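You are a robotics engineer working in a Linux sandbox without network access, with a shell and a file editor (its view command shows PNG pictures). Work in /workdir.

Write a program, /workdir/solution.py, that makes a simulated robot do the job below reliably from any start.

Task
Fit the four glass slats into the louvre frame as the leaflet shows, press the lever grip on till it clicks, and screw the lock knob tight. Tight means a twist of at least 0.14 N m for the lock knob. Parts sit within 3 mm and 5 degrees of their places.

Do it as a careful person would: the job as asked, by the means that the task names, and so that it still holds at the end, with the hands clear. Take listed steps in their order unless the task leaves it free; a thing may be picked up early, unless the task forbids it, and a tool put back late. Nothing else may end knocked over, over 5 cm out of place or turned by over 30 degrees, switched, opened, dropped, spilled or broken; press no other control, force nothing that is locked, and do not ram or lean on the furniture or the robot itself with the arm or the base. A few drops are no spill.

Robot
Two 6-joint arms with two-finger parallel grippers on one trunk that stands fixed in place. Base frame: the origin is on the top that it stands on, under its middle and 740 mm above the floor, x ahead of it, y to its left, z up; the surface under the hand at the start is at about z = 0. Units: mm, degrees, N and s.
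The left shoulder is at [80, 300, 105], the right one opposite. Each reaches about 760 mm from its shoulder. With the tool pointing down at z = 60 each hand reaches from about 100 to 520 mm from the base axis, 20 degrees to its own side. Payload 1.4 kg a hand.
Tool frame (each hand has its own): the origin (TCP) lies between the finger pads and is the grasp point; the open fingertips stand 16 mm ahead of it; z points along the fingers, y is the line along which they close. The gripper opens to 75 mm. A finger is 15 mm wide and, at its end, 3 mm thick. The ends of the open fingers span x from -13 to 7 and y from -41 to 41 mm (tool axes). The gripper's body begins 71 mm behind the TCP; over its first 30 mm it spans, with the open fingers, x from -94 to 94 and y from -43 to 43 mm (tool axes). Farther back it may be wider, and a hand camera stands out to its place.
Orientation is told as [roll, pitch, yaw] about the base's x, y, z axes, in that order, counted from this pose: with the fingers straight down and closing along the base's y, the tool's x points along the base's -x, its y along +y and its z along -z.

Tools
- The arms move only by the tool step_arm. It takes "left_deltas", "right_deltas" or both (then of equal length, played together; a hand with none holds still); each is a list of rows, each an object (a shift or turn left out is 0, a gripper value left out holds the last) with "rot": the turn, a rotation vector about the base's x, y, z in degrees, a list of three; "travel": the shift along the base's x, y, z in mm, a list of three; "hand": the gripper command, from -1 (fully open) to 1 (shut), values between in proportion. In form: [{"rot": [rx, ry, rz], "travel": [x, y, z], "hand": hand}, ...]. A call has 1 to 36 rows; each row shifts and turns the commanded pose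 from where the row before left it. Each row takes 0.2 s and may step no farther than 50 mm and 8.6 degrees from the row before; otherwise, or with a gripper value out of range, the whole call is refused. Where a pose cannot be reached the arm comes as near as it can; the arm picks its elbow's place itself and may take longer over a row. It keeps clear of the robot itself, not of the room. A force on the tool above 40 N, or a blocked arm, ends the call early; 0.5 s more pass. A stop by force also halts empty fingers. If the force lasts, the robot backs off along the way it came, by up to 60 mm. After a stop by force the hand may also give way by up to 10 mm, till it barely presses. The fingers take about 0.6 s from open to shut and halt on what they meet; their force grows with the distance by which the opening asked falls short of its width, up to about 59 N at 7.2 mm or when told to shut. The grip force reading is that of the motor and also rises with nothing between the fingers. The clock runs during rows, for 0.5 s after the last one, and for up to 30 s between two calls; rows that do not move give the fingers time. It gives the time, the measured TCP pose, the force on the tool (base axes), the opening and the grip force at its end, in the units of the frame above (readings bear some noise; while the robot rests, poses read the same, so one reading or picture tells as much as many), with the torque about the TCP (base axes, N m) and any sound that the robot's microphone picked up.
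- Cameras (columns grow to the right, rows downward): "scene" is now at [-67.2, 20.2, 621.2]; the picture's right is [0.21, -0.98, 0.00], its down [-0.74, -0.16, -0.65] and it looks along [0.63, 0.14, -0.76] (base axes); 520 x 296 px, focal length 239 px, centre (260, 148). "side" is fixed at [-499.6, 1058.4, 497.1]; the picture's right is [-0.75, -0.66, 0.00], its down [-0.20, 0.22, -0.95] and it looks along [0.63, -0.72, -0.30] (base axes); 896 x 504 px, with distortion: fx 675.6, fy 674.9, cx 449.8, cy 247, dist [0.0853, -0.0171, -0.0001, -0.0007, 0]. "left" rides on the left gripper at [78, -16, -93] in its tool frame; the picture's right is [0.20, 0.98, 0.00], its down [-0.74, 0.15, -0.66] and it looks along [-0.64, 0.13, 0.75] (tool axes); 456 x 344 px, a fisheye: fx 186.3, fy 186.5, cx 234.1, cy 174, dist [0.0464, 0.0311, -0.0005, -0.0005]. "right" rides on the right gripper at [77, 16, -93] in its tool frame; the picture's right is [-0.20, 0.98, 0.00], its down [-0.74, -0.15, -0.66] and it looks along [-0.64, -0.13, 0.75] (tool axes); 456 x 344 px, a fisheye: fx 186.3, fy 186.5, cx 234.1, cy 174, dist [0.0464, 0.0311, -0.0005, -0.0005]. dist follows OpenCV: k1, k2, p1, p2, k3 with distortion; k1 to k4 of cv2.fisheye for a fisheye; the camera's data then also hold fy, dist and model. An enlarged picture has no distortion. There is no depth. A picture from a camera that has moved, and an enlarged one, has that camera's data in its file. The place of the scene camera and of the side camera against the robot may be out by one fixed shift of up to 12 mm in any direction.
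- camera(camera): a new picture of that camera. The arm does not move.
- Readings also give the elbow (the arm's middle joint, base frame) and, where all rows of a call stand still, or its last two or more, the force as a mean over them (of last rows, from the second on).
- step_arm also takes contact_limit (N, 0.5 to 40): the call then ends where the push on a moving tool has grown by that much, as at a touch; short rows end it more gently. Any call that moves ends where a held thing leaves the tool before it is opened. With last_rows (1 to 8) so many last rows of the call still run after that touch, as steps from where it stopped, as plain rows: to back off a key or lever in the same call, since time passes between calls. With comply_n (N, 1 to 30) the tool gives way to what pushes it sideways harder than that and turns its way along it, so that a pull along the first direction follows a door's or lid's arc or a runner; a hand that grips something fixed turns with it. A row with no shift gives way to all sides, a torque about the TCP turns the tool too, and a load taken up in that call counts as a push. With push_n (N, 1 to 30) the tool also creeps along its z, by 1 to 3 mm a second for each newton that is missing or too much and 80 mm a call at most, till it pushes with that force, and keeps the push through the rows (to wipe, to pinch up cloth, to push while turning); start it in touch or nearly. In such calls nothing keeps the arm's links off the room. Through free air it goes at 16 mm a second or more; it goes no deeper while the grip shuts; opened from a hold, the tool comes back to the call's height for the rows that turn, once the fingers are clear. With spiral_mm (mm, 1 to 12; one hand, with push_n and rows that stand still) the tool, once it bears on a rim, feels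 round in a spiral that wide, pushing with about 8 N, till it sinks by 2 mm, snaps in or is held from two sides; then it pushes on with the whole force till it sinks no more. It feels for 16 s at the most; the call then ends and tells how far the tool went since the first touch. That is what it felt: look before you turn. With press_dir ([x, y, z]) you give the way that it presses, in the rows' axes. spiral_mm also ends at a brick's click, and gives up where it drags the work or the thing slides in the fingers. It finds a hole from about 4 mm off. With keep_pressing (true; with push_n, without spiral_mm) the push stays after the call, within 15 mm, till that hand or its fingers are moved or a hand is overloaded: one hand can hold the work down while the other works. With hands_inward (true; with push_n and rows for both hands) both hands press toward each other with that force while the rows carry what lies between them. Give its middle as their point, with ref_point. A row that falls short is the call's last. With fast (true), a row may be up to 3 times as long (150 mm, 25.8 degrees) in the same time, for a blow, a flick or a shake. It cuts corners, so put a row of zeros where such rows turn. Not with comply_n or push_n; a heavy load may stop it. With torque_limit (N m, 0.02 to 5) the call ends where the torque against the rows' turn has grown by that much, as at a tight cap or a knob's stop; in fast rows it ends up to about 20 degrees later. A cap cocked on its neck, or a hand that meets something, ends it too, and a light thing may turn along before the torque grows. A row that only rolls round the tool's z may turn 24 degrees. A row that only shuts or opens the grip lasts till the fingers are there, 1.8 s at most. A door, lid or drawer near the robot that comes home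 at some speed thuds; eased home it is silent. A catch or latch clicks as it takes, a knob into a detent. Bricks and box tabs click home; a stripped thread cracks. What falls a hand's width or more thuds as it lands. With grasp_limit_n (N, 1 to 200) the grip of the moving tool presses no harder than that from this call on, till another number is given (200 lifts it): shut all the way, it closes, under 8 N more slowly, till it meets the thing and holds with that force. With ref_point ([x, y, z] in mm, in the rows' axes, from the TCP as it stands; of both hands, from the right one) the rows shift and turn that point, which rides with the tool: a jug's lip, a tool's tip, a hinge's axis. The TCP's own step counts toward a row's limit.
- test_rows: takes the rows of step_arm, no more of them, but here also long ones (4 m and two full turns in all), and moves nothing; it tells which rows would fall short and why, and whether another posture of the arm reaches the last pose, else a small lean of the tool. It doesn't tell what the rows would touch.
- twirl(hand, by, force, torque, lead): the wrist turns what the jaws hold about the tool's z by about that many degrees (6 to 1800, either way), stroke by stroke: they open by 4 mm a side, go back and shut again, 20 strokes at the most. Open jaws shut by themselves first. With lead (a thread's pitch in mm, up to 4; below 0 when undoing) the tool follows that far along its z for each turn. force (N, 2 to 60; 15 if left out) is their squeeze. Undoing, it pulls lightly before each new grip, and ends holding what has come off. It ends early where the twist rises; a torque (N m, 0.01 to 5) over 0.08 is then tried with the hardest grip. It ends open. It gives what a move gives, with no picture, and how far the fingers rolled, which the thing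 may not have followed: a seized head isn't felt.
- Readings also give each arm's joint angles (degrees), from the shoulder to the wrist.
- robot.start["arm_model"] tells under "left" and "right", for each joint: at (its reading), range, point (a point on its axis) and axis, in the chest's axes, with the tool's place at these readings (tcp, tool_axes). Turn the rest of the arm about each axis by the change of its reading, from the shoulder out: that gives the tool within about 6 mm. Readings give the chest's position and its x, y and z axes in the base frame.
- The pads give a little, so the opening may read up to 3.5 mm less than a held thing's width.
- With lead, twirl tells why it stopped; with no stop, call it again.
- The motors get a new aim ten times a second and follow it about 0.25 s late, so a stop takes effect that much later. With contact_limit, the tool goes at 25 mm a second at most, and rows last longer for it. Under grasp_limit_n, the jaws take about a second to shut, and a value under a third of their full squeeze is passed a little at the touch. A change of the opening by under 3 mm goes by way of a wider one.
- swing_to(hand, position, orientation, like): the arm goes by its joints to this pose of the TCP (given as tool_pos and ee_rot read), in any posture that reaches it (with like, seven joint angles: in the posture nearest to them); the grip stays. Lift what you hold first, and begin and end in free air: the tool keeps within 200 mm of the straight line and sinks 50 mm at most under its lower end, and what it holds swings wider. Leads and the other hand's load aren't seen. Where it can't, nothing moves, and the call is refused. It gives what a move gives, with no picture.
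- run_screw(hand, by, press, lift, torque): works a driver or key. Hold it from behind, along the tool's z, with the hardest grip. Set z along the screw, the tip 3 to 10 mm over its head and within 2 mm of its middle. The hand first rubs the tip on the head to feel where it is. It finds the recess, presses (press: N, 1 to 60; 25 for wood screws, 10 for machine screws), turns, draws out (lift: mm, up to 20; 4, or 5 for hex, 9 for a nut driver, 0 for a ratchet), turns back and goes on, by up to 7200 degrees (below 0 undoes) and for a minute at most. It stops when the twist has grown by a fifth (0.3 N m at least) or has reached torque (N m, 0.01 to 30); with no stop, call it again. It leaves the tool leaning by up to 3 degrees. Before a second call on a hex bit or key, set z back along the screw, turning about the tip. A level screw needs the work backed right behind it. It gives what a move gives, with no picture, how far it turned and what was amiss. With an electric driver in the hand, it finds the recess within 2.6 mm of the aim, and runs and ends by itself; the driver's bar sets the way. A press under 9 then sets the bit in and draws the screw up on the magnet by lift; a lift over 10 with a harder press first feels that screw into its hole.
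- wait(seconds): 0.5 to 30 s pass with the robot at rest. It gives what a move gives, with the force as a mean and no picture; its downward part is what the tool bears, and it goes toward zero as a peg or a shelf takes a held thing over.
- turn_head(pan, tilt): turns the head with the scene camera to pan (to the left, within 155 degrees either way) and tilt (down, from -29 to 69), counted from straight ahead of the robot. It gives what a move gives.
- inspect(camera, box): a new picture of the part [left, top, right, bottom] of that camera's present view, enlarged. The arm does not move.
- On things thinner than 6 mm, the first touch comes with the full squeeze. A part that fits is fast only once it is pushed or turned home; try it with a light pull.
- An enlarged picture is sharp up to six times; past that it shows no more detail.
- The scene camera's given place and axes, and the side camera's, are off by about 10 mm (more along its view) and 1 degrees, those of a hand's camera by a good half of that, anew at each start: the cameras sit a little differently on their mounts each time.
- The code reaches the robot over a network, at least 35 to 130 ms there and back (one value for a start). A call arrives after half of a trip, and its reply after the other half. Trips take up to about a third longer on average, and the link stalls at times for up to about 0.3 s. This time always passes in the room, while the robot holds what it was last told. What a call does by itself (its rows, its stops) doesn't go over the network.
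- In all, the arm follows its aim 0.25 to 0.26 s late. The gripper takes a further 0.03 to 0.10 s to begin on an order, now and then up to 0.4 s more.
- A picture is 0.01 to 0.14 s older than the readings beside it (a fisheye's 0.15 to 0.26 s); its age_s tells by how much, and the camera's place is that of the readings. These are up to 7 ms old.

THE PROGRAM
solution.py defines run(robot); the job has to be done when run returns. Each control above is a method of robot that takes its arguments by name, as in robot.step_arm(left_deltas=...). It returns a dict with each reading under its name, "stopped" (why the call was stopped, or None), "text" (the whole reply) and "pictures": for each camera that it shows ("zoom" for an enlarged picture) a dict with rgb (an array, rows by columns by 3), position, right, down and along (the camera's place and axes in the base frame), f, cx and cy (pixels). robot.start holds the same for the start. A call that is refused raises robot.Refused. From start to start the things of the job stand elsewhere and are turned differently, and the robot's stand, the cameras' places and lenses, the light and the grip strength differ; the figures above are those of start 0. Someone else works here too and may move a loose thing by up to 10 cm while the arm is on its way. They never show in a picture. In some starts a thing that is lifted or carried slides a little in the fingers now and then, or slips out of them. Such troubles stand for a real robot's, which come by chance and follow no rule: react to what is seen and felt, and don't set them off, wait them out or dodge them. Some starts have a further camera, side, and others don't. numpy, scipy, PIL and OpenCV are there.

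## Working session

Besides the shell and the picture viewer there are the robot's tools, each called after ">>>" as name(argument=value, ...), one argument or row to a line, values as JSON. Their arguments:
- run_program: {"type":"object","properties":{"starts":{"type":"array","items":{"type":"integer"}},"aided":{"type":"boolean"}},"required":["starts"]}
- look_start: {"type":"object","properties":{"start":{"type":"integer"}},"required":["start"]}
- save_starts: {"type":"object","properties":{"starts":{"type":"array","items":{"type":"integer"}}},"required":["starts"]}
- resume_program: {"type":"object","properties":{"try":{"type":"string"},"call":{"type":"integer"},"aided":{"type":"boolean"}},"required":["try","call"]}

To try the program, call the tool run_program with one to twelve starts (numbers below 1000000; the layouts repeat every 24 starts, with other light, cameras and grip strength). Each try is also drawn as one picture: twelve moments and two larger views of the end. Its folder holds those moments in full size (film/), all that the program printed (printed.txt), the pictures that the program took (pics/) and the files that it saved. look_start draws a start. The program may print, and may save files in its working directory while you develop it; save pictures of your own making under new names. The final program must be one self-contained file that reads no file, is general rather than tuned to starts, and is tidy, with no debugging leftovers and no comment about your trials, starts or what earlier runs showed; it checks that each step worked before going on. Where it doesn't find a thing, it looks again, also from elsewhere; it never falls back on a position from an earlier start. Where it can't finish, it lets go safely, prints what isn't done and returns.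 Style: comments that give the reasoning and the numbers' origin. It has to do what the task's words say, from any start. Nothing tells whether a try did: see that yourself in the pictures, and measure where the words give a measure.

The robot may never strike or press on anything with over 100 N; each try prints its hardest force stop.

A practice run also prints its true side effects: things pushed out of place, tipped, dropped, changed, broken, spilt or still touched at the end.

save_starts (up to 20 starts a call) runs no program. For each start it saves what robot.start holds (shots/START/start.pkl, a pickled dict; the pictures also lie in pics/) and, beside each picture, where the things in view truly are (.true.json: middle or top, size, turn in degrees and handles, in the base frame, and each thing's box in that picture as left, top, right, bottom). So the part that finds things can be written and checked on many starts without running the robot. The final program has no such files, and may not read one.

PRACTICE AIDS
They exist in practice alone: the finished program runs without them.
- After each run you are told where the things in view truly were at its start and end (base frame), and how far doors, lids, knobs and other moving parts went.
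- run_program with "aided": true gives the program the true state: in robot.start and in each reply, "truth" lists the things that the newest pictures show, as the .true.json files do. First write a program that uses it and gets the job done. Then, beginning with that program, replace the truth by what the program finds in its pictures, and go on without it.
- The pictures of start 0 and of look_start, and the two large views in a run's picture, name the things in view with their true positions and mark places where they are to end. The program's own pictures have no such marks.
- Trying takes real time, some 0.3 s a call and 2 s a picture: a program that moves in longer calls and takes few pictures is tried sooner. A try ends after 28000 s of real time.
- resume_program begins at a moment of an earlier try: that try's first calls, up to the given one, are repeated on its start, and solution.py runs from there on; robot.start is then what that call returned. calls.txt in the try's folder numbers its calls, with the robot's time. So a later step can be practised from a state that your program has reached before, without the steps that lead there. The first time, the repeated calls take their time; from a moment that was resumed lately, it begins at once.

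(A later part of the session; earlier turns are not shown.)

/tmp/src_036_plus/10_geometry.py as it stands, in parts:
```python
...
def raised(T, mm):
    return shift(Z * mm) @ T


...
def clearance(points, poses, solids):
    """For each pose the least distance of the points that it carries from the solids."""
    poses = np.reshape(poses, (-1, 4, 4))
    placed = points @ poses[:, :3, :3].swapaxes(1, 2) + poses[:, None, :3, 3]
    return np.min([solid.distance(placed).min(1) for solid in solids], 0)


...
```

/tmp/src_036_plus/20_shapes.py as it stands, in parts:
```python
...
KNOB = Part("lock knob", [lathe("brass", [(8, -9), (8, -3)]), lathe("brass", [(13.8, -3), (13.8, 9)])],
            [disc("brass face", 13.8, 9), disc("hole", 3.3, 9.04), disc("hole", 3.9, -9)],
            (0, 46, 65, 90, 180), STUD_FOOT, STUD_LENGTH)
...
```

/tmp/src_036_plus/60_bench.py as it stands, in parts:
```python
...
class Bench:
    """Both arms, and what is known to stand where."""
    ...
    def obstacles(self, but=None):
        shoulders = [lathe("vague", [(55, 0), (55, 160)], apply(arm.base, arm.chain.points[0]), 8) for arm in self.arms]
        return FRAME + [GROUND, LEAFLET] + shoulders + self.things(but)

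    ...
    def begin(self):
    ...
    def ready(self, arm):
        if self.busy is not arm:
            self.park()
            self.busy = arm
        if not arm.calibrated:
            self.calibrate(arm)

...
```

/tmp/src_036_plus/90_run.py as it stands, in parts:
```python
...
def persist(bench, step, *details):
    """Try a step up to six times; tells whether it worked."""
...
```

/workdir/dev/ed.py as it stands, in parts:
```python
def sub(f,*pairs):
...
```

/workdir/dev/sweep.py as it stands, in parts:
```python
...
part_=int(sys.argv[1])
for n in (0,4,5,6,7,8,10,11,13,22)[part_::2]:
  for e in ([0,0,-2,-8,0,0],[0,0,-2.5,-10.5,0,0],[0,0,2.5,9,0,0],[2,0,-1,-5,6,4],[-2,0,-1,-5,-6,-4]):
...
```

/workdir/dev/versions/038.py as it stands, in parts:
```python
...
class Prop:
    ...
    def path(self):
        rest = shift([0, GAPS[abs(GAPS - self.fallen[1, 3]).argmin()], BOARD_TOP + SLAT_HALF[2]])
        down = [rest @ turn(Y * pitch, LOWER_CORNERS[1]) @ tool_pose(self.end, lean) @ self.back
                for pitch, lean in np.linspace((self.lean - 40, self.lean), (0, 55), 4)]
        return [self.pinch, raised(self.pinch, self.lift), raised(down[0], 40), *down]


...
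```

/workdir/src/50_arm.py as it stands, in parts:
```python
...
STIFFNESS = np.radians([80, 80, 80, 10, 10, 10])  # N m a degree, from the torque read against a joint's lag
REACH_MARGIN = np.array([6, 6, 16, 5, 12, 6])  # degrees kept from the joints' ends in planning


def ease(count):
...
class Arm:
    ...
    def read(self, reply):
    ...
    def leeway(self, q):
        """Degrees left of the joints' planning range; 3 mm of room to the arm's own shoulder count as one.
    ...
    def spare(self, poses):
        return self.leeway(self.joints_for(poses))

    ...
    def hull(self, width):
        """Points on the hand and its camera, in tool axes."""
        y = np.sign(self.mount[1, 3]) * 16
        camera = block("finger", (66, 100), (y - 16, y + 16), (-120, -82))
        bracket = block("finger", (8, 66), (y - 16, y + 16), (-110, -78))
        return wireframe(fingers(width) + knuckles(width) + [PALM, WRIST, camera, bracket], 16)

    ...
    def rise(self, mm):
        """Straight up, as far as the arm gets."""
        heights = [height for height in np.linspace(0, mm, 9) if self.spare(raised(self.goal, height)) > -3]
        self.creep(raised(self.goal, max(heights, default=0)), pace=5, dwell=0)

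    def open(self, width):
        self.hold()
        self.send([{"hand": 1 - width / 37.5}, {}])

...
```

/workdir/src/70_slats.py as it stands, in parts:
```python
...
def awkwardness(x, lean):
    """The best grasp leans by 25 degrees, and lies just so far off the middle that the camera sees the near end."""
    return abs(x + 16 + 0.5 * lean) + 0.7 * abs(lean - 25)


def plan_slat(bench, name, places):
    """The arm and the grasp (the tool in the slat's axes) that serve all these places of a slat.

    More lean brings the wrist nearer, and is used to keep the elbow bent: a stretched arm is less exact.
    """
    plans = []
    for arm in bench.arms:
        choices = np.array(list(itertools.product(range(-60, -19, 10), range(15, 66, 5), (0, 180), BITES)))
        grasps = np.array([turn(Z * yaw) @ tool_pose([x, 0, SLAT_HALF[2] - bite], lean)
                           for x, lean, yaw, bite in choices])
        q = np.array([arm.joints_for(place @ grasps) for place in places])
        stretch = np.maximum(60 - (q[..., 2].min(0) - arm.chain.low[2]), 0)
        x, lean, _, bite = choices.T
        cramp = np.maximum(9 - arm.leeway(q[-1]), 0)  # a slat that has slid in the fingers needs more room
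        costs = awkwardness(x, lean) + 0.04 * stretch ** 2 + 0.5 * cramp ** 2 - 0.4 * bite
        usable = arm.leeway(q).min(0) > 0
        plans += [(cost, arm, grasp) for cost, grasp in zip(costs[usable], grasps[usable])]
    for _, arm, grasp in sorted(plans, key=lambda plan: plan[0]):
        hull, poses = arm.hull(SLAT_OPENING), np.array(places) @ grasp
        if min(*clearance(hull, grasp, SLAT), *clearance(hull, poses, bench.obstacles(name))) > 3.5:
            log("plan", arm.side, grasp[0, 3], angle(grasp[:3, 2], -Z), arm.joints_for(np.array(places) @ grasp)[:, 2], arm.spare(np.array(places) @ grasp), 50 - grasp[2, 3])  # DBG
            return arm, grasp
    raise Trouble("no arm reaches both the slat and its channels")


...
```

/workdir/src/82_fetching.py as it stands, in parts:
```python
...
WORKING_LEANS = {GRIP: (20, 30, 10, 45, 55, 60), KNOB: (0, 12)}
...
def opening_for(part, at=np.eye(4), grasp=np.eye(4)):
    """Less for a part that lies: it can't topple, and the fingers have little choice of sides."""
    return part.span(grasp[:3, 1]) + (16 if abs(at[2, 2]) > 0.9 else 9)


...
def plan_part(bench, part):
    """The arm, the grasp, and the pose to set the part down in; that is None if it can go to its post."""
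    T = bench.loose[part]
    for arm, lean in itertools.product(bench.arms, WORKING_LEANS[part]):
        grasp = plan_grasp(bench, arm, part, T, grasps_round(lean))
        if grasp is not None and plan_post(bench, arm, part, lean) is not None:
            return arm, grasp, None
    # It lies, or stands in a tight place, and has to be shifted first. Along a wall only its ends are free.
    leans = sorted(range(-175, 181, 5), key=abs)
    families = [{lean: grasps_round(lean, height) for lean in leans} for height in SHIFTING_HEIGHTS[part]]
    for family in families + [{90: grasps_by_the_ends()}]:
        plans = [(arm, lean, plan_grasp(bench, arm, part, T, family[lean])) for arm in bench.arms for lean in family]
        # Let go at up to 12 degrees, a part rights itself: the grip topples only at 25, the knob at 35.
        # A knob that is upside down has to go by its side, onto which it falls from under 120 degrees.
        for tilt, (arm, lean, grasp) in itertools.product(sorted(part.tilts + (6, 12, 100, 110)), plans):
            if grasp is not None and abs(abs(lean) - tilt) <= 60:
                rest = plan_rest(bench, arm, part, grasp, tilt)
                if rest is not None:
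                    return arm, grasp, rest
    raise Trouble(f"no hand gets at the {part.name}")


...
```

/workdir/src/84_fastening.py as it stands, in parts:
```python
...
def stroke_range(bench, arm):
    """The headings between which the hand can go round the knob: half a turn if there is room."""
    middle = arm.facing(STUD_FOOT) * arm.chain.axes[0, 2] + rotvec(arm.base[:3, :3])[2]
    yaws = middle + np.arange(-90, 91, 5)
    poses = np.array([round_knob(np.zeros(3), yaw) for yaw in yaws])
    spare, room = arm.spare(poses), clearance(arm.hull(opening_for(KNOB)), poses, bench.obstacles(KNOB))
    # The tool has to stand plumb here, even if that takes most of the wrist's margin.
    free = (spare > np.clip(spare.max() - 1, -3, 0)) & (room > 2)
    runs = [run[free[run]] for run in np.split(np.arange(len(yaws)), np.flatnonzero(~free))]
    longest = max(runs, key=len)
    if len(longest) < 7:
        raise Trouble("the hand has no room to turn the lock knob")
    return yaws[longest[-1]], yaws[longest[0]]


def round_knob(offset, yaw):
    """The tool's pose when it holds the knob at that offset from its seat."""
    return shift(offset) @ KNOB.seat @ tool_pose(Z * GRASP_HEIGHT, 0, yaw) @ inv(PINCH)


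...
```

```bash
cd /workdir && cat > /tmp/e.py <<'EOF'
import sys; sys.path.insert(0,'dev')
from ed import sub
sub('50',
('''# degrees kept from the joints' ends in planning
''','''# degrees kept from the joints' ends in planning
OVERDRAFT = 3  # so much of that may be used where nothing else serves; the rest is needed for the tremble
'''),
('''        heights = [height for height in np.linspace(0, mm, 9) if self.spare(raised(self.goal, height)) > -3]
''','''        heights = [height for height in np.linspace(0, mm, 9) if self.spare(raised(self.goal, height)) > -OVERDRAFT]
'''))
sub('70',
('''        cramp = np.maximum(9 - arm.leeway(q[-1]), 0)  # a slat that has slid in the fingers needs more room
        costs = awkwardness(x, lean) + 0.04 * stretch ** 2 + 0.5 * cramp ** 2 - 0.4 * bite
        usable = arm.leeway(q).min(0) > 0
''','''        cramp = np.maximum(9 - arm.leeway(q[-1]), 0)  # a slat that has slid in the fingers needs more room
        overdrawn = np.maximum(-arm.leeway(q).min(0), 0)
        costs = awkwardness(x, lean) + 0.04 * stretch ** 2 + 0.5 * cramp ** 2 - 0.4 * bite + 1000 * overdrawn
        usable = overdrawn < OVERDRAFT
'''))
s=open('src/84_fastening.py').read()
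a=s.index("    yaws = middle + np.arange(-90, 91, 5)"); b=s.index("    if len(longest) < 7:")
s=s[:a]+'''    hull, obstacles = arm.hull(opening_for(KNOB)), bench.obstacles(KNOB)
    for half, least in ((90, 0), (115, -OVERDRAFT)):
        yaws = middle + np.arange(-half, half + 1, 5)
        poses = np.array([round_knob(np.zeros(3), yaw) for yaw in yaws])
        free = (arm.spare(poses) > least) & (clearance(hull, poses, obstacles) > 2)
        longest = max((run[free[run]] for run in np.split(np.arange(len(yaws)), np.flatnonzero(~free))), key=len)
        if len(longest) > 18:  # a quarter turn will do
            break
'''+s[b:]
s=s.replace('''    for arm, lean in itertools.product(bench.arms, WORKING_LEANS[part]):
        grasp = plan_post''','''    for lean, arm in itertools.product(WORKING_LEANS[part], bench.arms):
        grasp = plan_post''')
open('src/84_fastening.py','w').write(s)
EOF
python3 /tmp/e.py; sed -n '/^def stroke_range/,/^def round_knob/p' src/84_fastening.py; grep -n DBG src/84_fastening.py src/82_fetching.py | cut -c1-150
cat > dev/exp15.py <<'EOF'
# practice only: the knob alone, with the wrist's range cut as if its pitch offset were -10 degrees
def run(robot):
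    bench = Bench(robot); bench.begin()
    arm = bench.arms[0]; bench.ready(arm)
    e = arm.errors[7:10].sum(); arm.chain.high[3] -= 10 + e
    print('pitch %.1f' % e, arm.chain.high[3])
    print(persist(bench, fit_knob))
    persist(bench, stand_back)
EOF
sed -i 's/for n in (0,4,5,6,7,8,10,11,13,22)/for n in (5,6,11,13)/' dev/sweep.py
(timeout 560 python3 dev/sweep.py 0 > /tmp/o1 2>&1 &) ; timeout 560 python3 dev/sweep.py 1 > /tmp/o2 2>&1; sleep 15; cat /tmp/o1 /tmp/o2;  python3 dev/build.py dev/exp15.py
```

```text
def stroke_range(bench, arm):
    """The headings between which the hand can go round the knob: half a turn if there is room."""
    middle = arm.facing(STUD_FOOT) * arm.chain.axes[0, 2] + rotvec(arm.base[:3, :3])[2]
    hull, obstacles = arm.hull(opening_for(KNOB)), bench.obstacles(KNOB)
    for half, least in ((90, 0), (115, -OVERDRAFT)):
        yaws = middle + np.arange(-half, half + 1, 5)
        poses = np.array([round_knob(np.zeros(3), yaw) for yaw in yaws])
        free = (arm.spare(poses) > least) & (clearance(hull, poses, obstacles) > 2)
        longest = max((run[free[run]] for run in np.split(np.arange(len(yaws)), np.flatnonzero(~free))), key=len)
        if len(longest) > 18:  # a quarter turn will do
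            break
    if len(longest) < 7:
        raise Trouble("the hand has no room to turn the lock knob")
    return yaws[longest[-1]], yaws[longest[0]]


def round_knob(offset, yaw):
src/84_fastening.py:22:        log("mouth", mouth)  # DBG
src/84_fastening.py:103:        log("stroke", end, offset, arm.force, arm.moment, arm.width, arm.q[5] - arm.wanted[5])  # DBG
src/84_fastening.py:126:    log("strokes", first, last, yaw)  # DBG
src/82_fetching.py:110:        log("near", part.name, fit.T[:3, 3], step_between(guess, fit.T), fit.support, fit.count, np.sqrt(np.diag(fit.doubt)), t
src/82_fetching.py:137:        log("plan", part.name, arm.side, angle(-grasp[:3, 2], Z), arm.joints_for(planned @ grasp)[0], None if rest is None else
src/82_fetching.py:168:        log("width", arm.width, arm.reply[arm.side + "_grip_force"])  # DBG
src/82_fetching.py:194:        log("off", off[:2], step_between(above, arm.tool @ arm.held))  # DBG
5 [0, 0, -2, -8, 0, 0] l55/27 r60/-1 r45/1 r30/-3 grip:l20 [l20, l30, r20, r30] knob:l12 [l12, r12] stroke 80
5 [0, 0, -2.5, -10.5, 0, 0] l55/24 r60/-3 r45/0 r30/-5 grip:l20 [l20, l30, r30] knob:l12 [l12, r12] stroke 35
5 [0, 0, 2.5, 9, 0, 0] l60/35 r65/13 r45/18 r25/7 grip:l20 [l20, l30, r20, r30] knob:l0 [l0, l12, r0, r12] stroke 180
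5 [2, 0, -1, -5, 6, 4] l55/29 r60/1 r45/4 r25/-6 grip:l20 [l20, l30, r20, r30] knob:l12 [l12, r12] stroke 230
5 [-2, 0, -1, -5, -6, -4] l55/32 r60/1 r45/4 r25/-6 grip:l20 [l20, l30, r20, r30] knob:l12 [l12, r12] stroke 230
11 [0, 0, -2, -8, 0, 0] l55/22 r65/-8 r40/-5 r30/-6 grip:l20 [l20, l30, r20, r30] knob:l0R [l12, r12] stroke 230
11 [0, 0, -2.5, -10.5, 0, 0] l55/19 FAIL r40/-8 r30/-8 grip:l20 [l20, l30, r20, r30] knob:l10R [l12, r12] stroke 85
11 [0, 0, 2.5, 9, 0, 0] l55/39 r65/7 r45/14 r25/7 grip:l20 [l20, l30, r20, r30] knob:l0 [l0, l12, r0, r12] stroke 180
11 [2, 0, -1, -5, 6, 4] l55/23 r60/-9 r40/-5 r25/-6 grip:l20 [l20, l30, r20, r30] knob:l0 [l0, l12, r0, r12] stroke 180
11 [-2, 0, -1, -5, -6, -4] l55/24 r60/-9 r45/0 r25/-6 grip:l20 [l20, l30, r20, r30] knob:l0 [l0, l12, r0, r12] stroke 180
6 [0, 0, -2, -8, 0, 0] l35/7 l55/20 r55/-4 r35/-5 grip:l20 [l20, l30, r30] knob:l12 [l12, r12] stroke 180
6 [0, 0, -2.5, -10.5, 0, 0] l35/4 l55/17 r55/-7 r35/-7 grip:l20 [l20, l30, r30] knob:l12 [l12, r12] stroke 230
6 [0, 0, 2.5, 9, 0, 0] l45/33 l55/37 r55/12 r30/6 grip:l20 [l20, l30, r20, r30] knob:l0 [l0, l12, r0, r12] stroke 180
6 [2, 0, -1, -5, 6, 4] l30/6 l55/23 r55/-1 r35/-2 grip:l20 [l20, l30, r30] knob:l0 [l0, l12, r12] stroke 180
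6 [-2, 0, -1, -5, -6, -4] l30/6 l55/23 r55/-1 r35/-2 grip:l20 [l20, l30, r30] knob:l0 [l0, l12, r12] stroke 180
13 [0, 0, -2, -8, 0, 0] l40/18 l55/30 r55/2 r35/-3 grip:l20 [l20, l30, r30] knob:l12 [l12, r12] stroke 180
13 [0, 0, -2.5, -10.5, 0, 0] l35/10 l55/27 r55/0 r35/-6 grip:l20 [l20, l30, r30] knob:l12 [l12, r12] stroke 230
13 [0, 0, 2.5, 9, 0, 0] l45/39 l60/38 r55/16 r35/13 grip:l20 [l20, l30, r30] knob:l0 [l0, l12, r0, r12] stroke 180
13 [2, 0, -1, -5, 6, 4] l45/25 l55/33 r55/5 r30/-7 grip:l20 [l20, l30, r30] knob:l0 [l0, l12, r12] stroke 180
13 [-2, 0, -1, -5, -6, -4] l45/25 l55/33 r55/5 r30/-7 grip:l20 [l20, l30, r30] knob:l0 [l0, l12, r12] stroke 180
built for run 59 2061 lines
```

>>> run_program(
  starts=[263,245,251,244],
  aided=true,
)

```text
start 263: the program ran to its end; ended at 451 s after 186 calls; force stops 0; side effects: none; picture: runs/059_start263/film.png
truly, at the start (base frame, mm): glass slat middle [365.0, -60.0, 62.0], turned -90.0 degrees; glass slat middle [365.0, -103.0, 62.0], turned -90.0 degrees; glass slat middle [365.0, -146.0, 62.0], turned -90.0 degrees; glass slat middle [365.0, -189.0, 62.0], turned -90.0 degrees; lever grip middle [380.0, 512.0, 20.0], turned -112.0 degrees; lock knob middle [363.0, 426.0, 21.0], turned -152.0 degrees; louvre frame middle [365.0, 190.0, 68.0], turned -90.0 degrees; louvre work board middle [385.0, 140.0, 17.0], turned -90.0 degrees; louvre leaflet middle [679.0, 160.0, 133.0], turned -89.0 degrees
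truly, at the end (base frame, mm): glass slat middle [365.0, -60.0, 62.0], turned -90.0 degrees; glass slat middle [365.0, -103.0, 62.0], turned -90.0 degrees; glass slat middle [365.0, -146.0, 62.0], turned -90.0 degrees; glass slat middle [365.0, -189.0, 62.0], turned -90.0 degrees; lever grip middle [380.0, 512.0, 20.0], turned -112.0 degrees; lock knob middle [252.0, 101.0, 94.0], turned -166.0 degrees; louvre frame middle [365.0, 190.0, 68.0], turned -90.0 degrees
pitch -6.8 84.79358694833036
True

start 245: the program ran to its end; ended at 104 s after 59 calls; force stops 0; side effects: none; picture: runs/059_start245/film.png
truly, at the start (base frame, mm): glass slat middle [365.0, -160.0, 62.0], turned -90.0 degrees; glass slat middle [365.0, -203.0, 62.0], turned -90.0 degrees; glass slat middle [365.0, -246.0, 62.0], turned -90.0 degrees; glass slat middle [365.0, -292.0, 62.0], turned -90.0 degrees; lever grip middle [338.0, 415.0, 20.0], turned 159.0 degrees; lock knob middle [277.0, 427.0, 9.0], turned 122.0 degrees; louvre work board middle [385.0, 40.0, 17.0], turned -90.0 degrees; louvre frame middle [365.0, 90.0, 68.0], turned -90.0 degrees; louvre leaflet middle [675.0, 64.0, 133.0], turned -91.0 degrees
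truly, at the end (base frame, mm): glass slat middle [365.0, -160.0, 62.0], turned -90.0 degrees; glass slat middle [365.0, -203.0, 62.0], turned -90.0 degrees; glass slat middle [365.0, -246.0, 62.0], turned -90.0 degrees; glass slat middle [365.0, -292.0, 62.0], turned -90.0 degrees; lever grip middle [338.0, 415.0, 20.0], turned 159.0 degrees; lock knob middle [277.0, 427.0, 9.0], turned 122.0 degrees; louvre frame middle [365.0, 90.0, 68.0], turned -90.0 degrees; louvre work board middle [385.0, 40.0, 17.0], turned -90.0 degrees
pitch 4.5 73.45098830290192
Trouble: the left arm has no clear way
Trouble: the left arm has no clear way
Trouble: the left arm has no clear way
Trouble: the left arm has no clear way
Trouble: the left arm has no clear way
Trouble: the left arm has no clear way
Trouble: the left arm has no clear way
Trouble: the left arm has no clear way
False
Trouble: the left arm has no clear way
Trouble: the left arm has no clear way
Trouble: the left arm has no clear way
Trouble: the left arm has no clear way
Trouble: the left arm has no clear way
Trouble: the left arm has no clear way
Trouble: the left arm has no clear way
Trouble: the left arm has no clear way

start 251: the program ran to its end; ended at 114 s after 61 calls; force stops 0; side effects: none; picture: runs/059_start251/film.png
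truly, at the start (base frame, mm): glass slat middle [315.0, -160.0, 62.0], turned -90.0 degrees; glass slat middle [315.0, -203.0, 62.0], turned -90.0 degrees; glass slat middle [314.0, -246.0, 62.0], turned -90.0 degrees; glass slat middle [315.0, -291.0, 62.0], turned -90.0 degrees; lever grip middle [405.0, 418.0, 20.0], turned -179.0 degrees; lock knob middle [195.0, 355.0, 21.0], turned -49.0 degrees; louvre frame middle [315.0, 90.0, 68.0], turned -90.0 degrees; louvre work board middle [335.0, 40.0, 17.0], turned -90.0 degrees; louvre leaflet middle [615.0, 40.0, 133.0], turned -90.0 degrees; stove work board middle [375.0, -340.0, -239.0], turned 0.0 degrees; tambi press work board middle [375.0, 420.0, -235.0], turned 0.0 degrees; canoe work board middle [375.0, 40.0, -189.0], turned 0.0 degrees
truly, at the end (base frame, mm): glass slat middle [315.0, -160.0, 62.0], turned -90.0 degrees; glass slat middle [315.0, -203.0, 62.0], turned -90.0 degrees; glass slat middle [314.0, -246.0, 62.0], turned -90.0 degrees; glass slat middle [315.0, -291.0, 62.0], turned -90.0 degrees; lever grip middle [405.0, 418.0, 20.0], turned -179.0 degrees; lock knob middle [195.0, 355.0, 21.0], turned -49.0 degrees; louvre frame middle [315.0, 90.0, 68.0], turned -90.0 degrees; louvre work board middle [335.0, 40.0, 17.0], turned -90.0 degrees; louvre leaflet middle [615.0, 40.0, 133.0], turned -90.0 degrees
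pitch 3.9 74.09972906555905
Trouble: the left arm has no clear way
Trouble: the left arm does not reach [-126.   13.  212.]
Trouble: the left arm has no clear way
Trouble: the left arm has no clear way
Trouble: the left arm has no clear way
Trouble: the left arm has no clear way
Trouble: the left arm has no clear way
Trouble: the left arm has no clear way
Trouble: the left arm has no clear way
False
Trouble: the left arm has no clear way
Trouble: the left arm has no clear way
Trouble: the left arm has no clear way
Trouble: the left arm has no clear way
Trouble: the left arm has no clear way
Trouble: the left arm has no clear way
Trouble: the left arm has no clear way
Trouble: the left arm has no clear way

start 244: the program ran to its end; ended at 685 s after 418 calls; force stops 0; side effects: none; picture: runs/059_start244/film.png
truly, at the start (base frame, mm): glass slat middle [315.0, 40.0, 62.0], turned -90.0 degrees; glass slat middle [315.0, -3.0, 62.0], turned -90.0 degrees; glass slat middle [315.0, -46.0, 62.0], turned -90.0 degrees; glass slat middle [315.0, -89.0, 62.0], turned -90.0 degrees; lever grip middle [195.0, 564.0, 32.0], turned 35.0 degrees; lock knob middle [338.0, 521.0, 21.0], turned -21.0 degrees; louvre frame middle [315.0, 290.0, 68.0], turned -90.0 degrees; louvre work board middle [335.0, 240.0, 17.0], turned -90.0 degrees; louvre leaflet middle [625.0, 259.0, 133.0], turned -89.0 degrees; canoe work board middle [375.0, 240.0, -189.0], turned 0.0 degrees; stove work board middle [375.0, -140.0, -239.0], turned 0.0 degrees
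truly, at the end (base frame, mm): glass slat middle [315.0, 40.0, 62.0], turned -90.0 degrees; glass slat middle [315.0, -3.0, 62.0], turned -90.0 degrees; glass slat middle [315.0, -46.0, 62.0], turned -90.0 degrees; glass slat middle [315.0, -89.0, 62.0], turned -90.0 degrees; lever grip middle [195.0, 564.0, 32.0], turned 35.0 degrees; lock knob middle [338.0, 521.0, 21.0], turned -21.0 degrees; louvre frame middle [315.0, 290.0, 68.0], turned -90.0 degrees; louvre work board middle [335.0, 240.0, 17.0], turned -90.0 degrees; louvre leaflet middle [625.0, 259.0, 133.0], turned -89.0 degrees; tambi press work board middle [375.0, 620.0, -235.0], turned 0.0 degrees
pitch -2.9 80.93881636978745
Trouble: the fingers don't get round the lock knob
Trouble: the fingers don't get round the lock knob
Trouble: the left arm has no clear way
Trouble: the fingers don't get round the lock knob
Trouble: the fingers don't get round the lock knob
Trouble: the left arm has no clear way
Trouble: the fingers don't get round the lock knob
Trouble: the fingers don't get round the lock knob
False
Trouble: the left arm has no clear way
Trouble: the left arm has no clear way
Trouble: the left arm has no clear way
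Trouble: the left arm has no clear way
Trouble: the left arm has no clear way
Trouble: the left arm has no clear way
Trouble: the left arm has no clear way
Trouble: the left arm has no clear way
```

```bash
cd /workdir && ls && ls dev src && dev/g 059_start244 'plan\|TROUBLE\|look\|round' 80 200
```

```text
dev
pics
runs
shots
solution.py
src
start0
dev:
75_fallen.py
75_with_prop.py.txt
build.py
drop.py
ed.py
evlook.py
evrest.py
exp1.py
exp10.py
exp11.py
exp12.py
exp13.py
exp14.py
exp15.py
exp2.py
exp25.py
exp3.py
exp4.py
exp5.py
exp6.py
exp7.py
exp8.py
exp9.py
extract.py
fallen_cases.pkl
final_030.py
final_058.py
fingersets.pkl
fitfinger.py
fitmodel.py
g
harness.py
joints.py
kin.py
lg
lib.py
looks
mont.py
offs.py
pic.py
replay.py
rests
slips.py
stress.py
sum
sweep.py
tight.py
upic.py
versions
vis.py
xrest.py

src:
10_geometry.py
20_shapes.py
30_vision.py
40_chain.py
50_arm.py
60_bench.py
70_slats.py
75_fallen.py
80_finding.py
82_fetching.py
84_fastening.py
90_run.py
12 look left [3.4 -1.8 -3.2 -2.5 1.1 -2.0] 0.8 299 [1.0 1.1 0.9 0.2 0.1 0.0]
14 look left [-3.3 -2.2 -0.5 0.1 -0.4 -0.3] 0.9 272 [0.7 0.7 0.6 0.1 0.1 0.1]
16 look left [0.3 -0.3 -0.9 -0.4 0.4 0.3] 0.8 385 [0.4 0.5 0.3 0.1 0.0 0.0]
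20 look left [1.8 0.8 -1.5 0.2 -0.3 -0.5] 0.9 226 [0.5 0.5 0.7 0.1 0.1 0.1 ]
22 plan lock knob left 12.0 [-38.2 21.6 99.6 53.9 100.0 48.5] None
26 look left [0.4 -2.1 3.2 0.2 0.1 0.4] 0.8 302 [0.4 0.2 0.1 0.0 0.1 0.0]
31 look left [0.6 1.2 0.1 -0.0 -0.0 -0.2] 0.9 224 [0.4 0.4 0.5 0.1 0.1 0.0]
32 plan lock knob left 12.0 [-37.9 21. 99.7 54.1 100.2 48.8] None
36 look left [0.1 -0.8 -0.4 0.0 -0.0 0.1] 0.8 298 [0.3 0.2 0.1 0.0 0.1 0.0]
41 look left [0.6 0.8 0.3 -0. 0.1 -0.0] 0.9 221 [0.4 0.4 0.4 0.1 0.1 0.0]
42 plan lock knob left 12.0 [-37.8 20.9 99.7 54.1 100.3 48.9] None
46 look left [-0.0 -0.9 -0.9 0.0 -0.1 0.1] 0.8 296 [0.3 0.2 0.1 0.0 0.0 0.0]
51 look left [0.2 0.5 0.2 0.0 0.1 -0.1] 0.9 227 [0.4 0.4 0.4 0.1 0.1 0.0]
52 plan lock knob left 12.0 [-37.9 21.0 99.5 54.2 100.3 48.8] None
56 look left [0.4 -0.2 -0.4 0.0 -0.0 0.1] 0.8 303 [0.3 0.2 0.1 0.0 0.0 0.0]
61 look left [-0.0 0.4 0.4 -0.0 0.0 -0.0] 0.9 218 [0.4 0.4 0.4 0.1 0.1 0.0]
62 plan lock knob left 12.0 [-37.9 21.3 99.1 54.3 100.2 48.8] None
66 look left [0.2 -0.6 -0.2 0.0 -0.0 0.1] 0.8 303 [0.3 0.2 0.1 0.0 0.0 0.0]
71 look left [0.1 0.3 0.1 0. 0.1 -0.0] 0.9 222 [0.4 0.4 0.4 0.1 0.1 0.0]
72 plan lock knob left 12.0 [-38. 20.9 99.7 54.1 100.2 48.8] None
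77 look left [0.0 -0.6 -1.0 0.0 -0.1 0.0] 0.8 298 [0.3 0.2 0.1 0.0 0.0 0.0]
79 TROUBLE fit_knob Trouble("the fingers don't get round the lock knob")
85 look left [0.5 0.2 0.2 -0.0 0.1 0.0] 0.9 216 [0.4 0.4 0.4 0.1 0.1 0.0]
86 plan lock knob left 12.0 [-38.0 20.9 99.6 54.1 100.2 48.8] None
92 look left [0.0 -0.4 -0.3 0.0 -0.1 0.1] 0.8 296 [0.3 0.1 0.1 0.0 0.0 0.0]
97 look left [0.0 0.1 -0.0 0.0 0.0 -0.0] 0.9 225 [0.4 0.4 0.4 0.1 0.0 0.0]
98 plan lock knob left 12.0 [-38.1 20.8 99.6 54.1 100.3 48.8] None
102 look left [0.0 -0.1 -0.4 -0.0 -0.1 0.0] 0.8 301 [0.3 0.1 0.1 0.0 0.0 0.0]
107 look left [0.1 0.1 0.1 0.0 0.1 -0.0] 0.9 223 [0.4 0.4 0.4 0.1 0.0 0.0]
108 plan lock knob left 12.0 [-38.0 20.9 99.6 54.1 100.2 48.8] None
112 look left [-0.1 -0.0 -0.1 -0. -0.0 -0.0] 0.8 292 [0.3 0.1 0.1 0.0 0.0 0.0]
117 look left [-0.0 -0.0 -0.0 0.0 0.1 -0.0] 0.9 231 [0.3 0.4 0.4 0.1 0.0 0.0]
118 plan lock knob left 12.0 [-38.0 20.9 99.6 54.1 100.3 48.7] None
122 look left [0.1 -0.1 -0.4 -0.0 -0.1 0.0] 0.8 298 [0.3 0.2 0.1 0.0 0.0 0.0]
127 look left [0.0 0.0 0.1 0.0 0.1 -0.0] 0.9 231 [0.3 0.4 0.4 0.1 0.0 0.0]
128 plan lock knob left 12.0 [-38.0 20.9 99.6 54.1 100.2 48.7] None
132 look left [-0.1 0.0 -0.0 -0.0 -0.1 -0.0] 0.9 303 [0.3 0.2 0.1 0.0 0.0 0.0]
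137 look left [0.0 0.2 -0.2 -0.0 0.1 -0.1] 0.9 222 [0.3 0.4 0.4 0.1 0.0 0.0]
138 plan lock knob left 12.0 [-37.9 20.9 99.6 54.1 100.2 48.8] None
142 look left [0.3 -0.6 -0.3 0.0 -0.1 0.2] 0.8 300 [0.3 0.1 0.1 0.0 0.0 0.0]
144 TROUBLE fit_knob Trouble("the fingers don't get round the lock knob")
147 TROUBLE take_bearings Trouble('the left arm has no clear way')
150 look left [0.1 0.1 0.2 -0.0 0.0 -0.0] 0.9 210 [0.4 0.4 0.4 0.1 0.1 0.0]
151 plan lock knob left 12.0 [-38.1 21.0 99.5 54.2 100.2 48.8] None
155 look left [0.0 0.1 -0.2 0.0 -0.0 -0.0] 0.9 305 [0.3 0.2 0.1 0.0 0.0 0.0]
160 look left [-0.3 -0.1 0.0 0.0 0.0 -0.0] 0.9 222 [0.4 0.4 0.4 0.1 0.0 0.0]
161 plan lock knob left 12.0 [-38.1 21.0 99.5 54.1 100.3 48.7] None
165 look left [0.1 0.1 0.1 -0.0 -0.0 0.0] 0.8 299 [0.3 0.2 0.1 0.0 0.0 0.0]
169 look left [-0.1 -0.0 0.0 0.0 0.0 -0.0] 0.9 220 [0.4 0.4 0.4 0.1 0.0 0.0]
170 plan lock knob left 12.0 [-38.0 20.9 99.6 54.1 100.3 48.8 ] None
174 look left [0.0 0.0 -0.1 -0.0 -0.1 0.0] 0.8 302 [0.3 0.1 0.1 0.0 0.0 0.0]
179 look left [-0.1 -0.1 0.2 0.1 0.0 -0.0] 0.9 228 [0.3 0.4 0.4 0.1 0.0 0.0]
180 plan lock knob left 12.0 [-38.0 20.4 100.2 53.9 100.3 48.8] None
184 look left [-0.0 0.1 -0.4 -0.0 -0.1 -0.0] 0.8 296 [0.3 0.1 0.1 0.0 0.0 0.0]
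189 look left [0.0 0.0 -0.0 0.0 0.0 -0.0] 0.9 221 [0.4 0.4 0.4 0.1 0.0 0.0]
190 plan lock knob left 12.0 [-38.1 20.8 99.6 54.1 100.2 48.8] None
194 look left [0.1 0.3 0.1 0.0 -0.0 -0.0] 0.8 299 [0.3 0.2 0.1 0.0 0.0 0.0]
199 look left [-0.1 -0.0 -0.0 0.0 0.0 -0.0] 0.9 229 [0.3 0.4 0.4 0.1 0.0 0.0]
200 plan lock knob left 12.0 [-38.0 20.9 99.6 54.0 100.3 48.8] None
204 look left [-0.1 -0.1 -0.2 -0.0 -0.1 0.0] 0.8 293 [0.3 0.1 0.1 0.0 0.0 0.0]
206 TROUBLE fit_knob Trouble("the fingers don't get round the lock knob")
212 look left [0.2 0.1 0.1 -0.0 0.0 0.0] 0.9 218 [0.4 0.4 0.4 0.1 0.1 0.0]
213 plan lock knob left 12.0 [-38.0 20.9 99.6 54.1 100.2 48.8] None
217 look left [0.0 -0.3 -0.3 0.0 -0.0 0.0] 0.8 295 [0.3 0.2 0.1 0.0 0.0 0.0]
222 look left [0.1 0.0 0.0 -0.0 0.0 -0.0] 0.9 222 [0.4 0.4 0.4 0.1 0.0 0.0]
223 plan lock knob left 12.0 [-38.3 20.9 99.5 54.1 100.2 48.5] None
227 look left [-0.1 -0.2 -0.3 -0.0 -0.1 0.0] 0.8 299 [0.3 0.1 0.1 0.0 0.0 0.0]
232 look left [0.1 -0.0 -0.0 0.0 0.0 -0.0] 0.9 225 [0.3 0.4 0.4 0.1 0.0 0.0]
233 plan lock knob left 12.0 [-38.1 20.9 99.6 54.1 100.2 48.8] None
237 look left [0.0 0.5 -0.0 -0.0 -0.0 -0.0] 0.8 305 [0.3 0.1 0.1 0.0 0.0 0.0]
242 look left [-0.2 -0.1 -0.1 0.0 -0. -0.0] 0.9 229 [0.3 0.4 0.4 0.1 0.0 0.0]
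243 plan lock knob left 12.0 [-38.0 20.9 99.6 54.1 100.3 48.8] None
247 look left [0.1 0.2 0.7 -0. 0.0 -0. ] 0.8 297 [0.3 0.2 0.1 0.0 0.0 0.0]
252 look left [-0.1 -0.1 -0.2 0.0 0.0 -0.0] 0.9 227 [0.3 0.4 0.4 0.1 0.0 0.0]
253 plan lock knob left 12.0 [-38. 20.8 99.6 54.1 100.3 48.8] None
257 look left [0.0 0.1 0.1 -0.0 -0.0 0.0] 0.8 304 [0.3 0.1 0.1 0.0 0.0 0.0]
262 look left [-0.2 -0.1 -0.1 0.0 0.0 -0.0] 0.9 224 [0.3 0.4 0.4 0.1 0.0 0.0]
263 plan lock knob left 12.0 [-37.9 20.8 99.7 54.0 100.3 48.8] None
267 look left [0.0 -0.2 -0.3 -0.0 -0.1 0.0] 0.8 301 [0.3 0.2 0.1 0.0 0.0 0.0]
269 TROUBLE fit_knob Trouble("the fingers don't get round the lock knob")
```

```bash
cd /workdir && dev/g 059_start244 '.' 60 260 | sed -n 15,60p; cat dev/exp15.py
```

```text
22 rest lock knob [21.4 232.5 25.7] [-0. -0.9 0.4] -> [21.5 232.5 25.8 ] [-0.1 -0.8 0.5] 0.4 56
22 rest lock knob [24.3 229.9 24.0] [-0.7 0.1 0.6] -> [24.7 230.6 24.0] [-0.7 0.0 0.6] 0.4 50
22 rest lock knob [22.0 229.3 25.7] [-0.4 0.7 0.4] -> [22.6 228.8 25.8] [-0.4 0.7 0.4] 0.3 28
22 seen lock knob [23.9 231.8 21.2 ] 0.0 TRUE [23. 231. 21.] tilt 0 yaw -21.0
22 plan lock knob left 12.0 [-38.2 21.6 99.6 53.9 100.0 48.5] None
25 creep [23.9 229.7 78.9] [-0.1 0.5 0.6] [-0.0 -0.0 -0.0 -0.0 0.0 -0.0] [-1. 0.7 -0.1]
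26 look left [0.4 -2.1 3.2 0.2 0.1 0.4] 0.8 302 [0.4 0.2 0.1 0.0 0.1 0.0]
31 look left [0.6 1.2 0.1 -0.0 -0.0 -0.2] 0.9 224 [0.4 0.4 0.5 0.1 0.1 0.0]
32 rest lock knob [27.9 233.8 21. ] [0. 0. -1.] -> [28.8 234.7 21.1] [-0. -0. -1.] 0.4 39
32 rest lock knob [19.6 228.8 25.8 ] [0.8 0.5 0. ] -> [19.4 229.0 25.9] [0.8 0.5 -0.0] 0.7 59
32 rest lock knob [23.2 231. 21. ] [0. 0. 1.] -> [23.4 231.4 21.2] [-0. -0. 1.] 0.9 103
32 rest lock knob [24.2 231.6 25.8 ] [-0.8 -0.5 0. ] -> [24.2 231.7 25.8] [-0.8 -0.4 0.1] 0.6 65
32 rest lock knob [23.0 228.9 25.7] [-0.7 0.4 0.4] -> [23.1 228.9 25.7] [-0.7 0.3 0.5] 0.5 56
32 rest lock knob [23.9 231.8 24.0] [-0.6 -0.3 0.6] -> [24.0 231.7 24.1] [-0.6 -0.3 0.6] 0.4 43
32 rest lock knob [20.7 231.5 25.7] [0.4 -0.7 0.4] -> [19.3 232.4 25.7] [0.3 -0.7 0.5] 0.3 31
32 seen lock knob [23.4 231.4 21.2] 0.0 TRUE [23. 231. 21.] tilt 0 yaw -21.0
32 plan lock knob left 12.0 [-37.9 21. 99.7 54.1 100.2 48.8] None
35 creep [23.4 229.3 79. ] [0.6 0.2 0.9] [0.0 0.1 -0.3 0.2 0.0 0.1] [0.4 0.4 0.8]
36 look left [0.1 -0.8 -0.4 0.0 -0.0 0.1] 0.8 298 [0.3 0.2 0.1 0.0 0.1 0.0]
41 look left [0.6 0.8 0.3 -0. 0.1 -0.0] 0.9 221 [0.4 0.4 0.4 0.1 0.1 0.0]
42 rest lock knob [28.4 233.8 21. ] [0. 0. -1.] -> [28.9 234.4 21.1] [-0. -0. -1.] 0.4 38
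42 rest lock knob [23.7 231.0 21. ] [0. 0. 1.] -> [23.5 231.3 21.1] [-0. -0. 1.] 0.9 102
42 rest lock knob [23.5 228.9 25.7] [-0.8 0.3 0.4] -> [23.2 228.8 25.7 ] [-0.7 0.2 0.5] 0.4 57
42 rest lock knob [19.1 229.2 25.8 ] [0.8 0.5 0. ] -> [19.4 228.9 25.9] [0.8 0.5 -0.0] 0.6 58
42 rest lock knob [24.6 231.7 25.8 ] [-0.8 -0.5 0. ] -> [24.2 231.6 25.8] [-0.8 -0.4 0.1] 0.6 66
42 rest lock knob [23.7 231.1 24.0] [-0.6 -0.3 0.6] -> [23.0 231.5 24.1] [-0.6 -0.3 0.7] 0.4 36
42 rest lock knob [19.8 230.0 25.7] [0.8 0.1 0.4] -> [19.5 229.1 26.0] [0.9 0.4 0.0] 0.6 52
42 seen lock knob [23.5 231.3 21.1] 0.0 TRUE [23. 231. 21.] tilt 0 yaw -21.0
42 plan lock knob left 12.0 [-37.8 20.9 99.7 54.1 100.3 48.9] None
45 creep [23.5 229.2 78.9] [0.2 0.5 -0.0] [-0. 0.2 -0.2 0.1 0.0 0.0] [0.8 -0.3 0.9]
46 look left [-0.0 -0.9 -0.9 0.0 -0.1 0.1] 0.8 296 [0.3 0.2 0.1 0.0 0.0 0.0]
51 look left [0.2 0.5 0.2 0.0 0.1 -0.1] 0.9 227 [0.4 0.4 0.4 0.1 0.1 0.0]
52 rest lock knob [28.4 233.7 21. ] [0. 0. -1.] -> [29.2 234.6 21.1] [-0. -0. -1.] 0.4 39
52 rest lock knob [24.3 231.7 21. ] [0. 0. 1.] -> [23.9 231.5 21.1] [-0. -0. 1.] 0.9 103
52 rest lock knob [24.6 231.5 25.8 ] [-0.8 -0.5 0. ] -> [24.5 231.8 25.8] [-0.8 -0.4 0.1] 0.6 66
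52 rest lock knob [19.9 228.8 25.8 ] [0.8 0.5 0. ] -> [19.7 229.2 25.9] [0.8 0.5 -0.0] 0.7 63
52 rest lock knob [23.4 228.8 25.7] [-0.7 0.4 0.4] -> [23.4 229.0 25.7] [-0.7 0.2 0.5] 0.5 65
52 rest lock knob [24.3 231.8 24.0] [-0.6 -0.3 0.6] -> [23.8 232.7 24.1] [-0.6 -0.3 0.6] 0.4 49
52 rest lock knob [20.2 231.8 25.7] [0.4 -0.7 0.4] -> [19.6 232.4 25.8] [0.3 -0.7 0.5] 0.3 37
52 seen lock knob [23.9 231.5 21.1] 0.0 TRUE [23. 231. 21.] tilt 0 yaw -21.0
52 plan lock knob left 12.0 [-37.9 21.0 99.5 54.2 100.3 48.8] None
55 creep [23.9 229.4 78.9] [0.1 -0.9 0.2] [0.1 0.0 -0.1 0.3 0.1 0.3 ] [0.2 0.6 0.7]
56 look left [0.4 -0.2 -0.4 0.0 -0.0 0.1] 0.8 303 [0.3 0.2 0.1 0.0 0.0 0.0]
61 look left [-0.0 0.4 0.4 -0.0 0.0 -0.0] 0.9 218 [0.4 0.4 0.4 0.1 0.1 0.0]
62 rest lock knob [29.9 234.9 21. ] [0. 0. -1.] -> [30.6 235.8 21.1] [-0. -0. -1.] 0.5 44
62 rest lock knob [24.0 234.3 25.8 ] [-0.1 -0.9 0. ] -> [24.5 234.5 25.9] [-0.2 -0.9 0.1] 0.4 45
# practice only: the knob alone, with the wrist's range cut as if its pitch offset were -10 degrees
def run(robot):
    bench = Bench(robot); bench.begin()
    arm = bench.arms[0]; bench.ready(arm)
    e = arm.errors[7:10].sum(); arm.chain.high[3] -= 10 + e
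    print('pitch %.1f' % e, arm.chain.high[3])
    print(persist(bench, fit_knob))
    persist(bench, stand_back)
```

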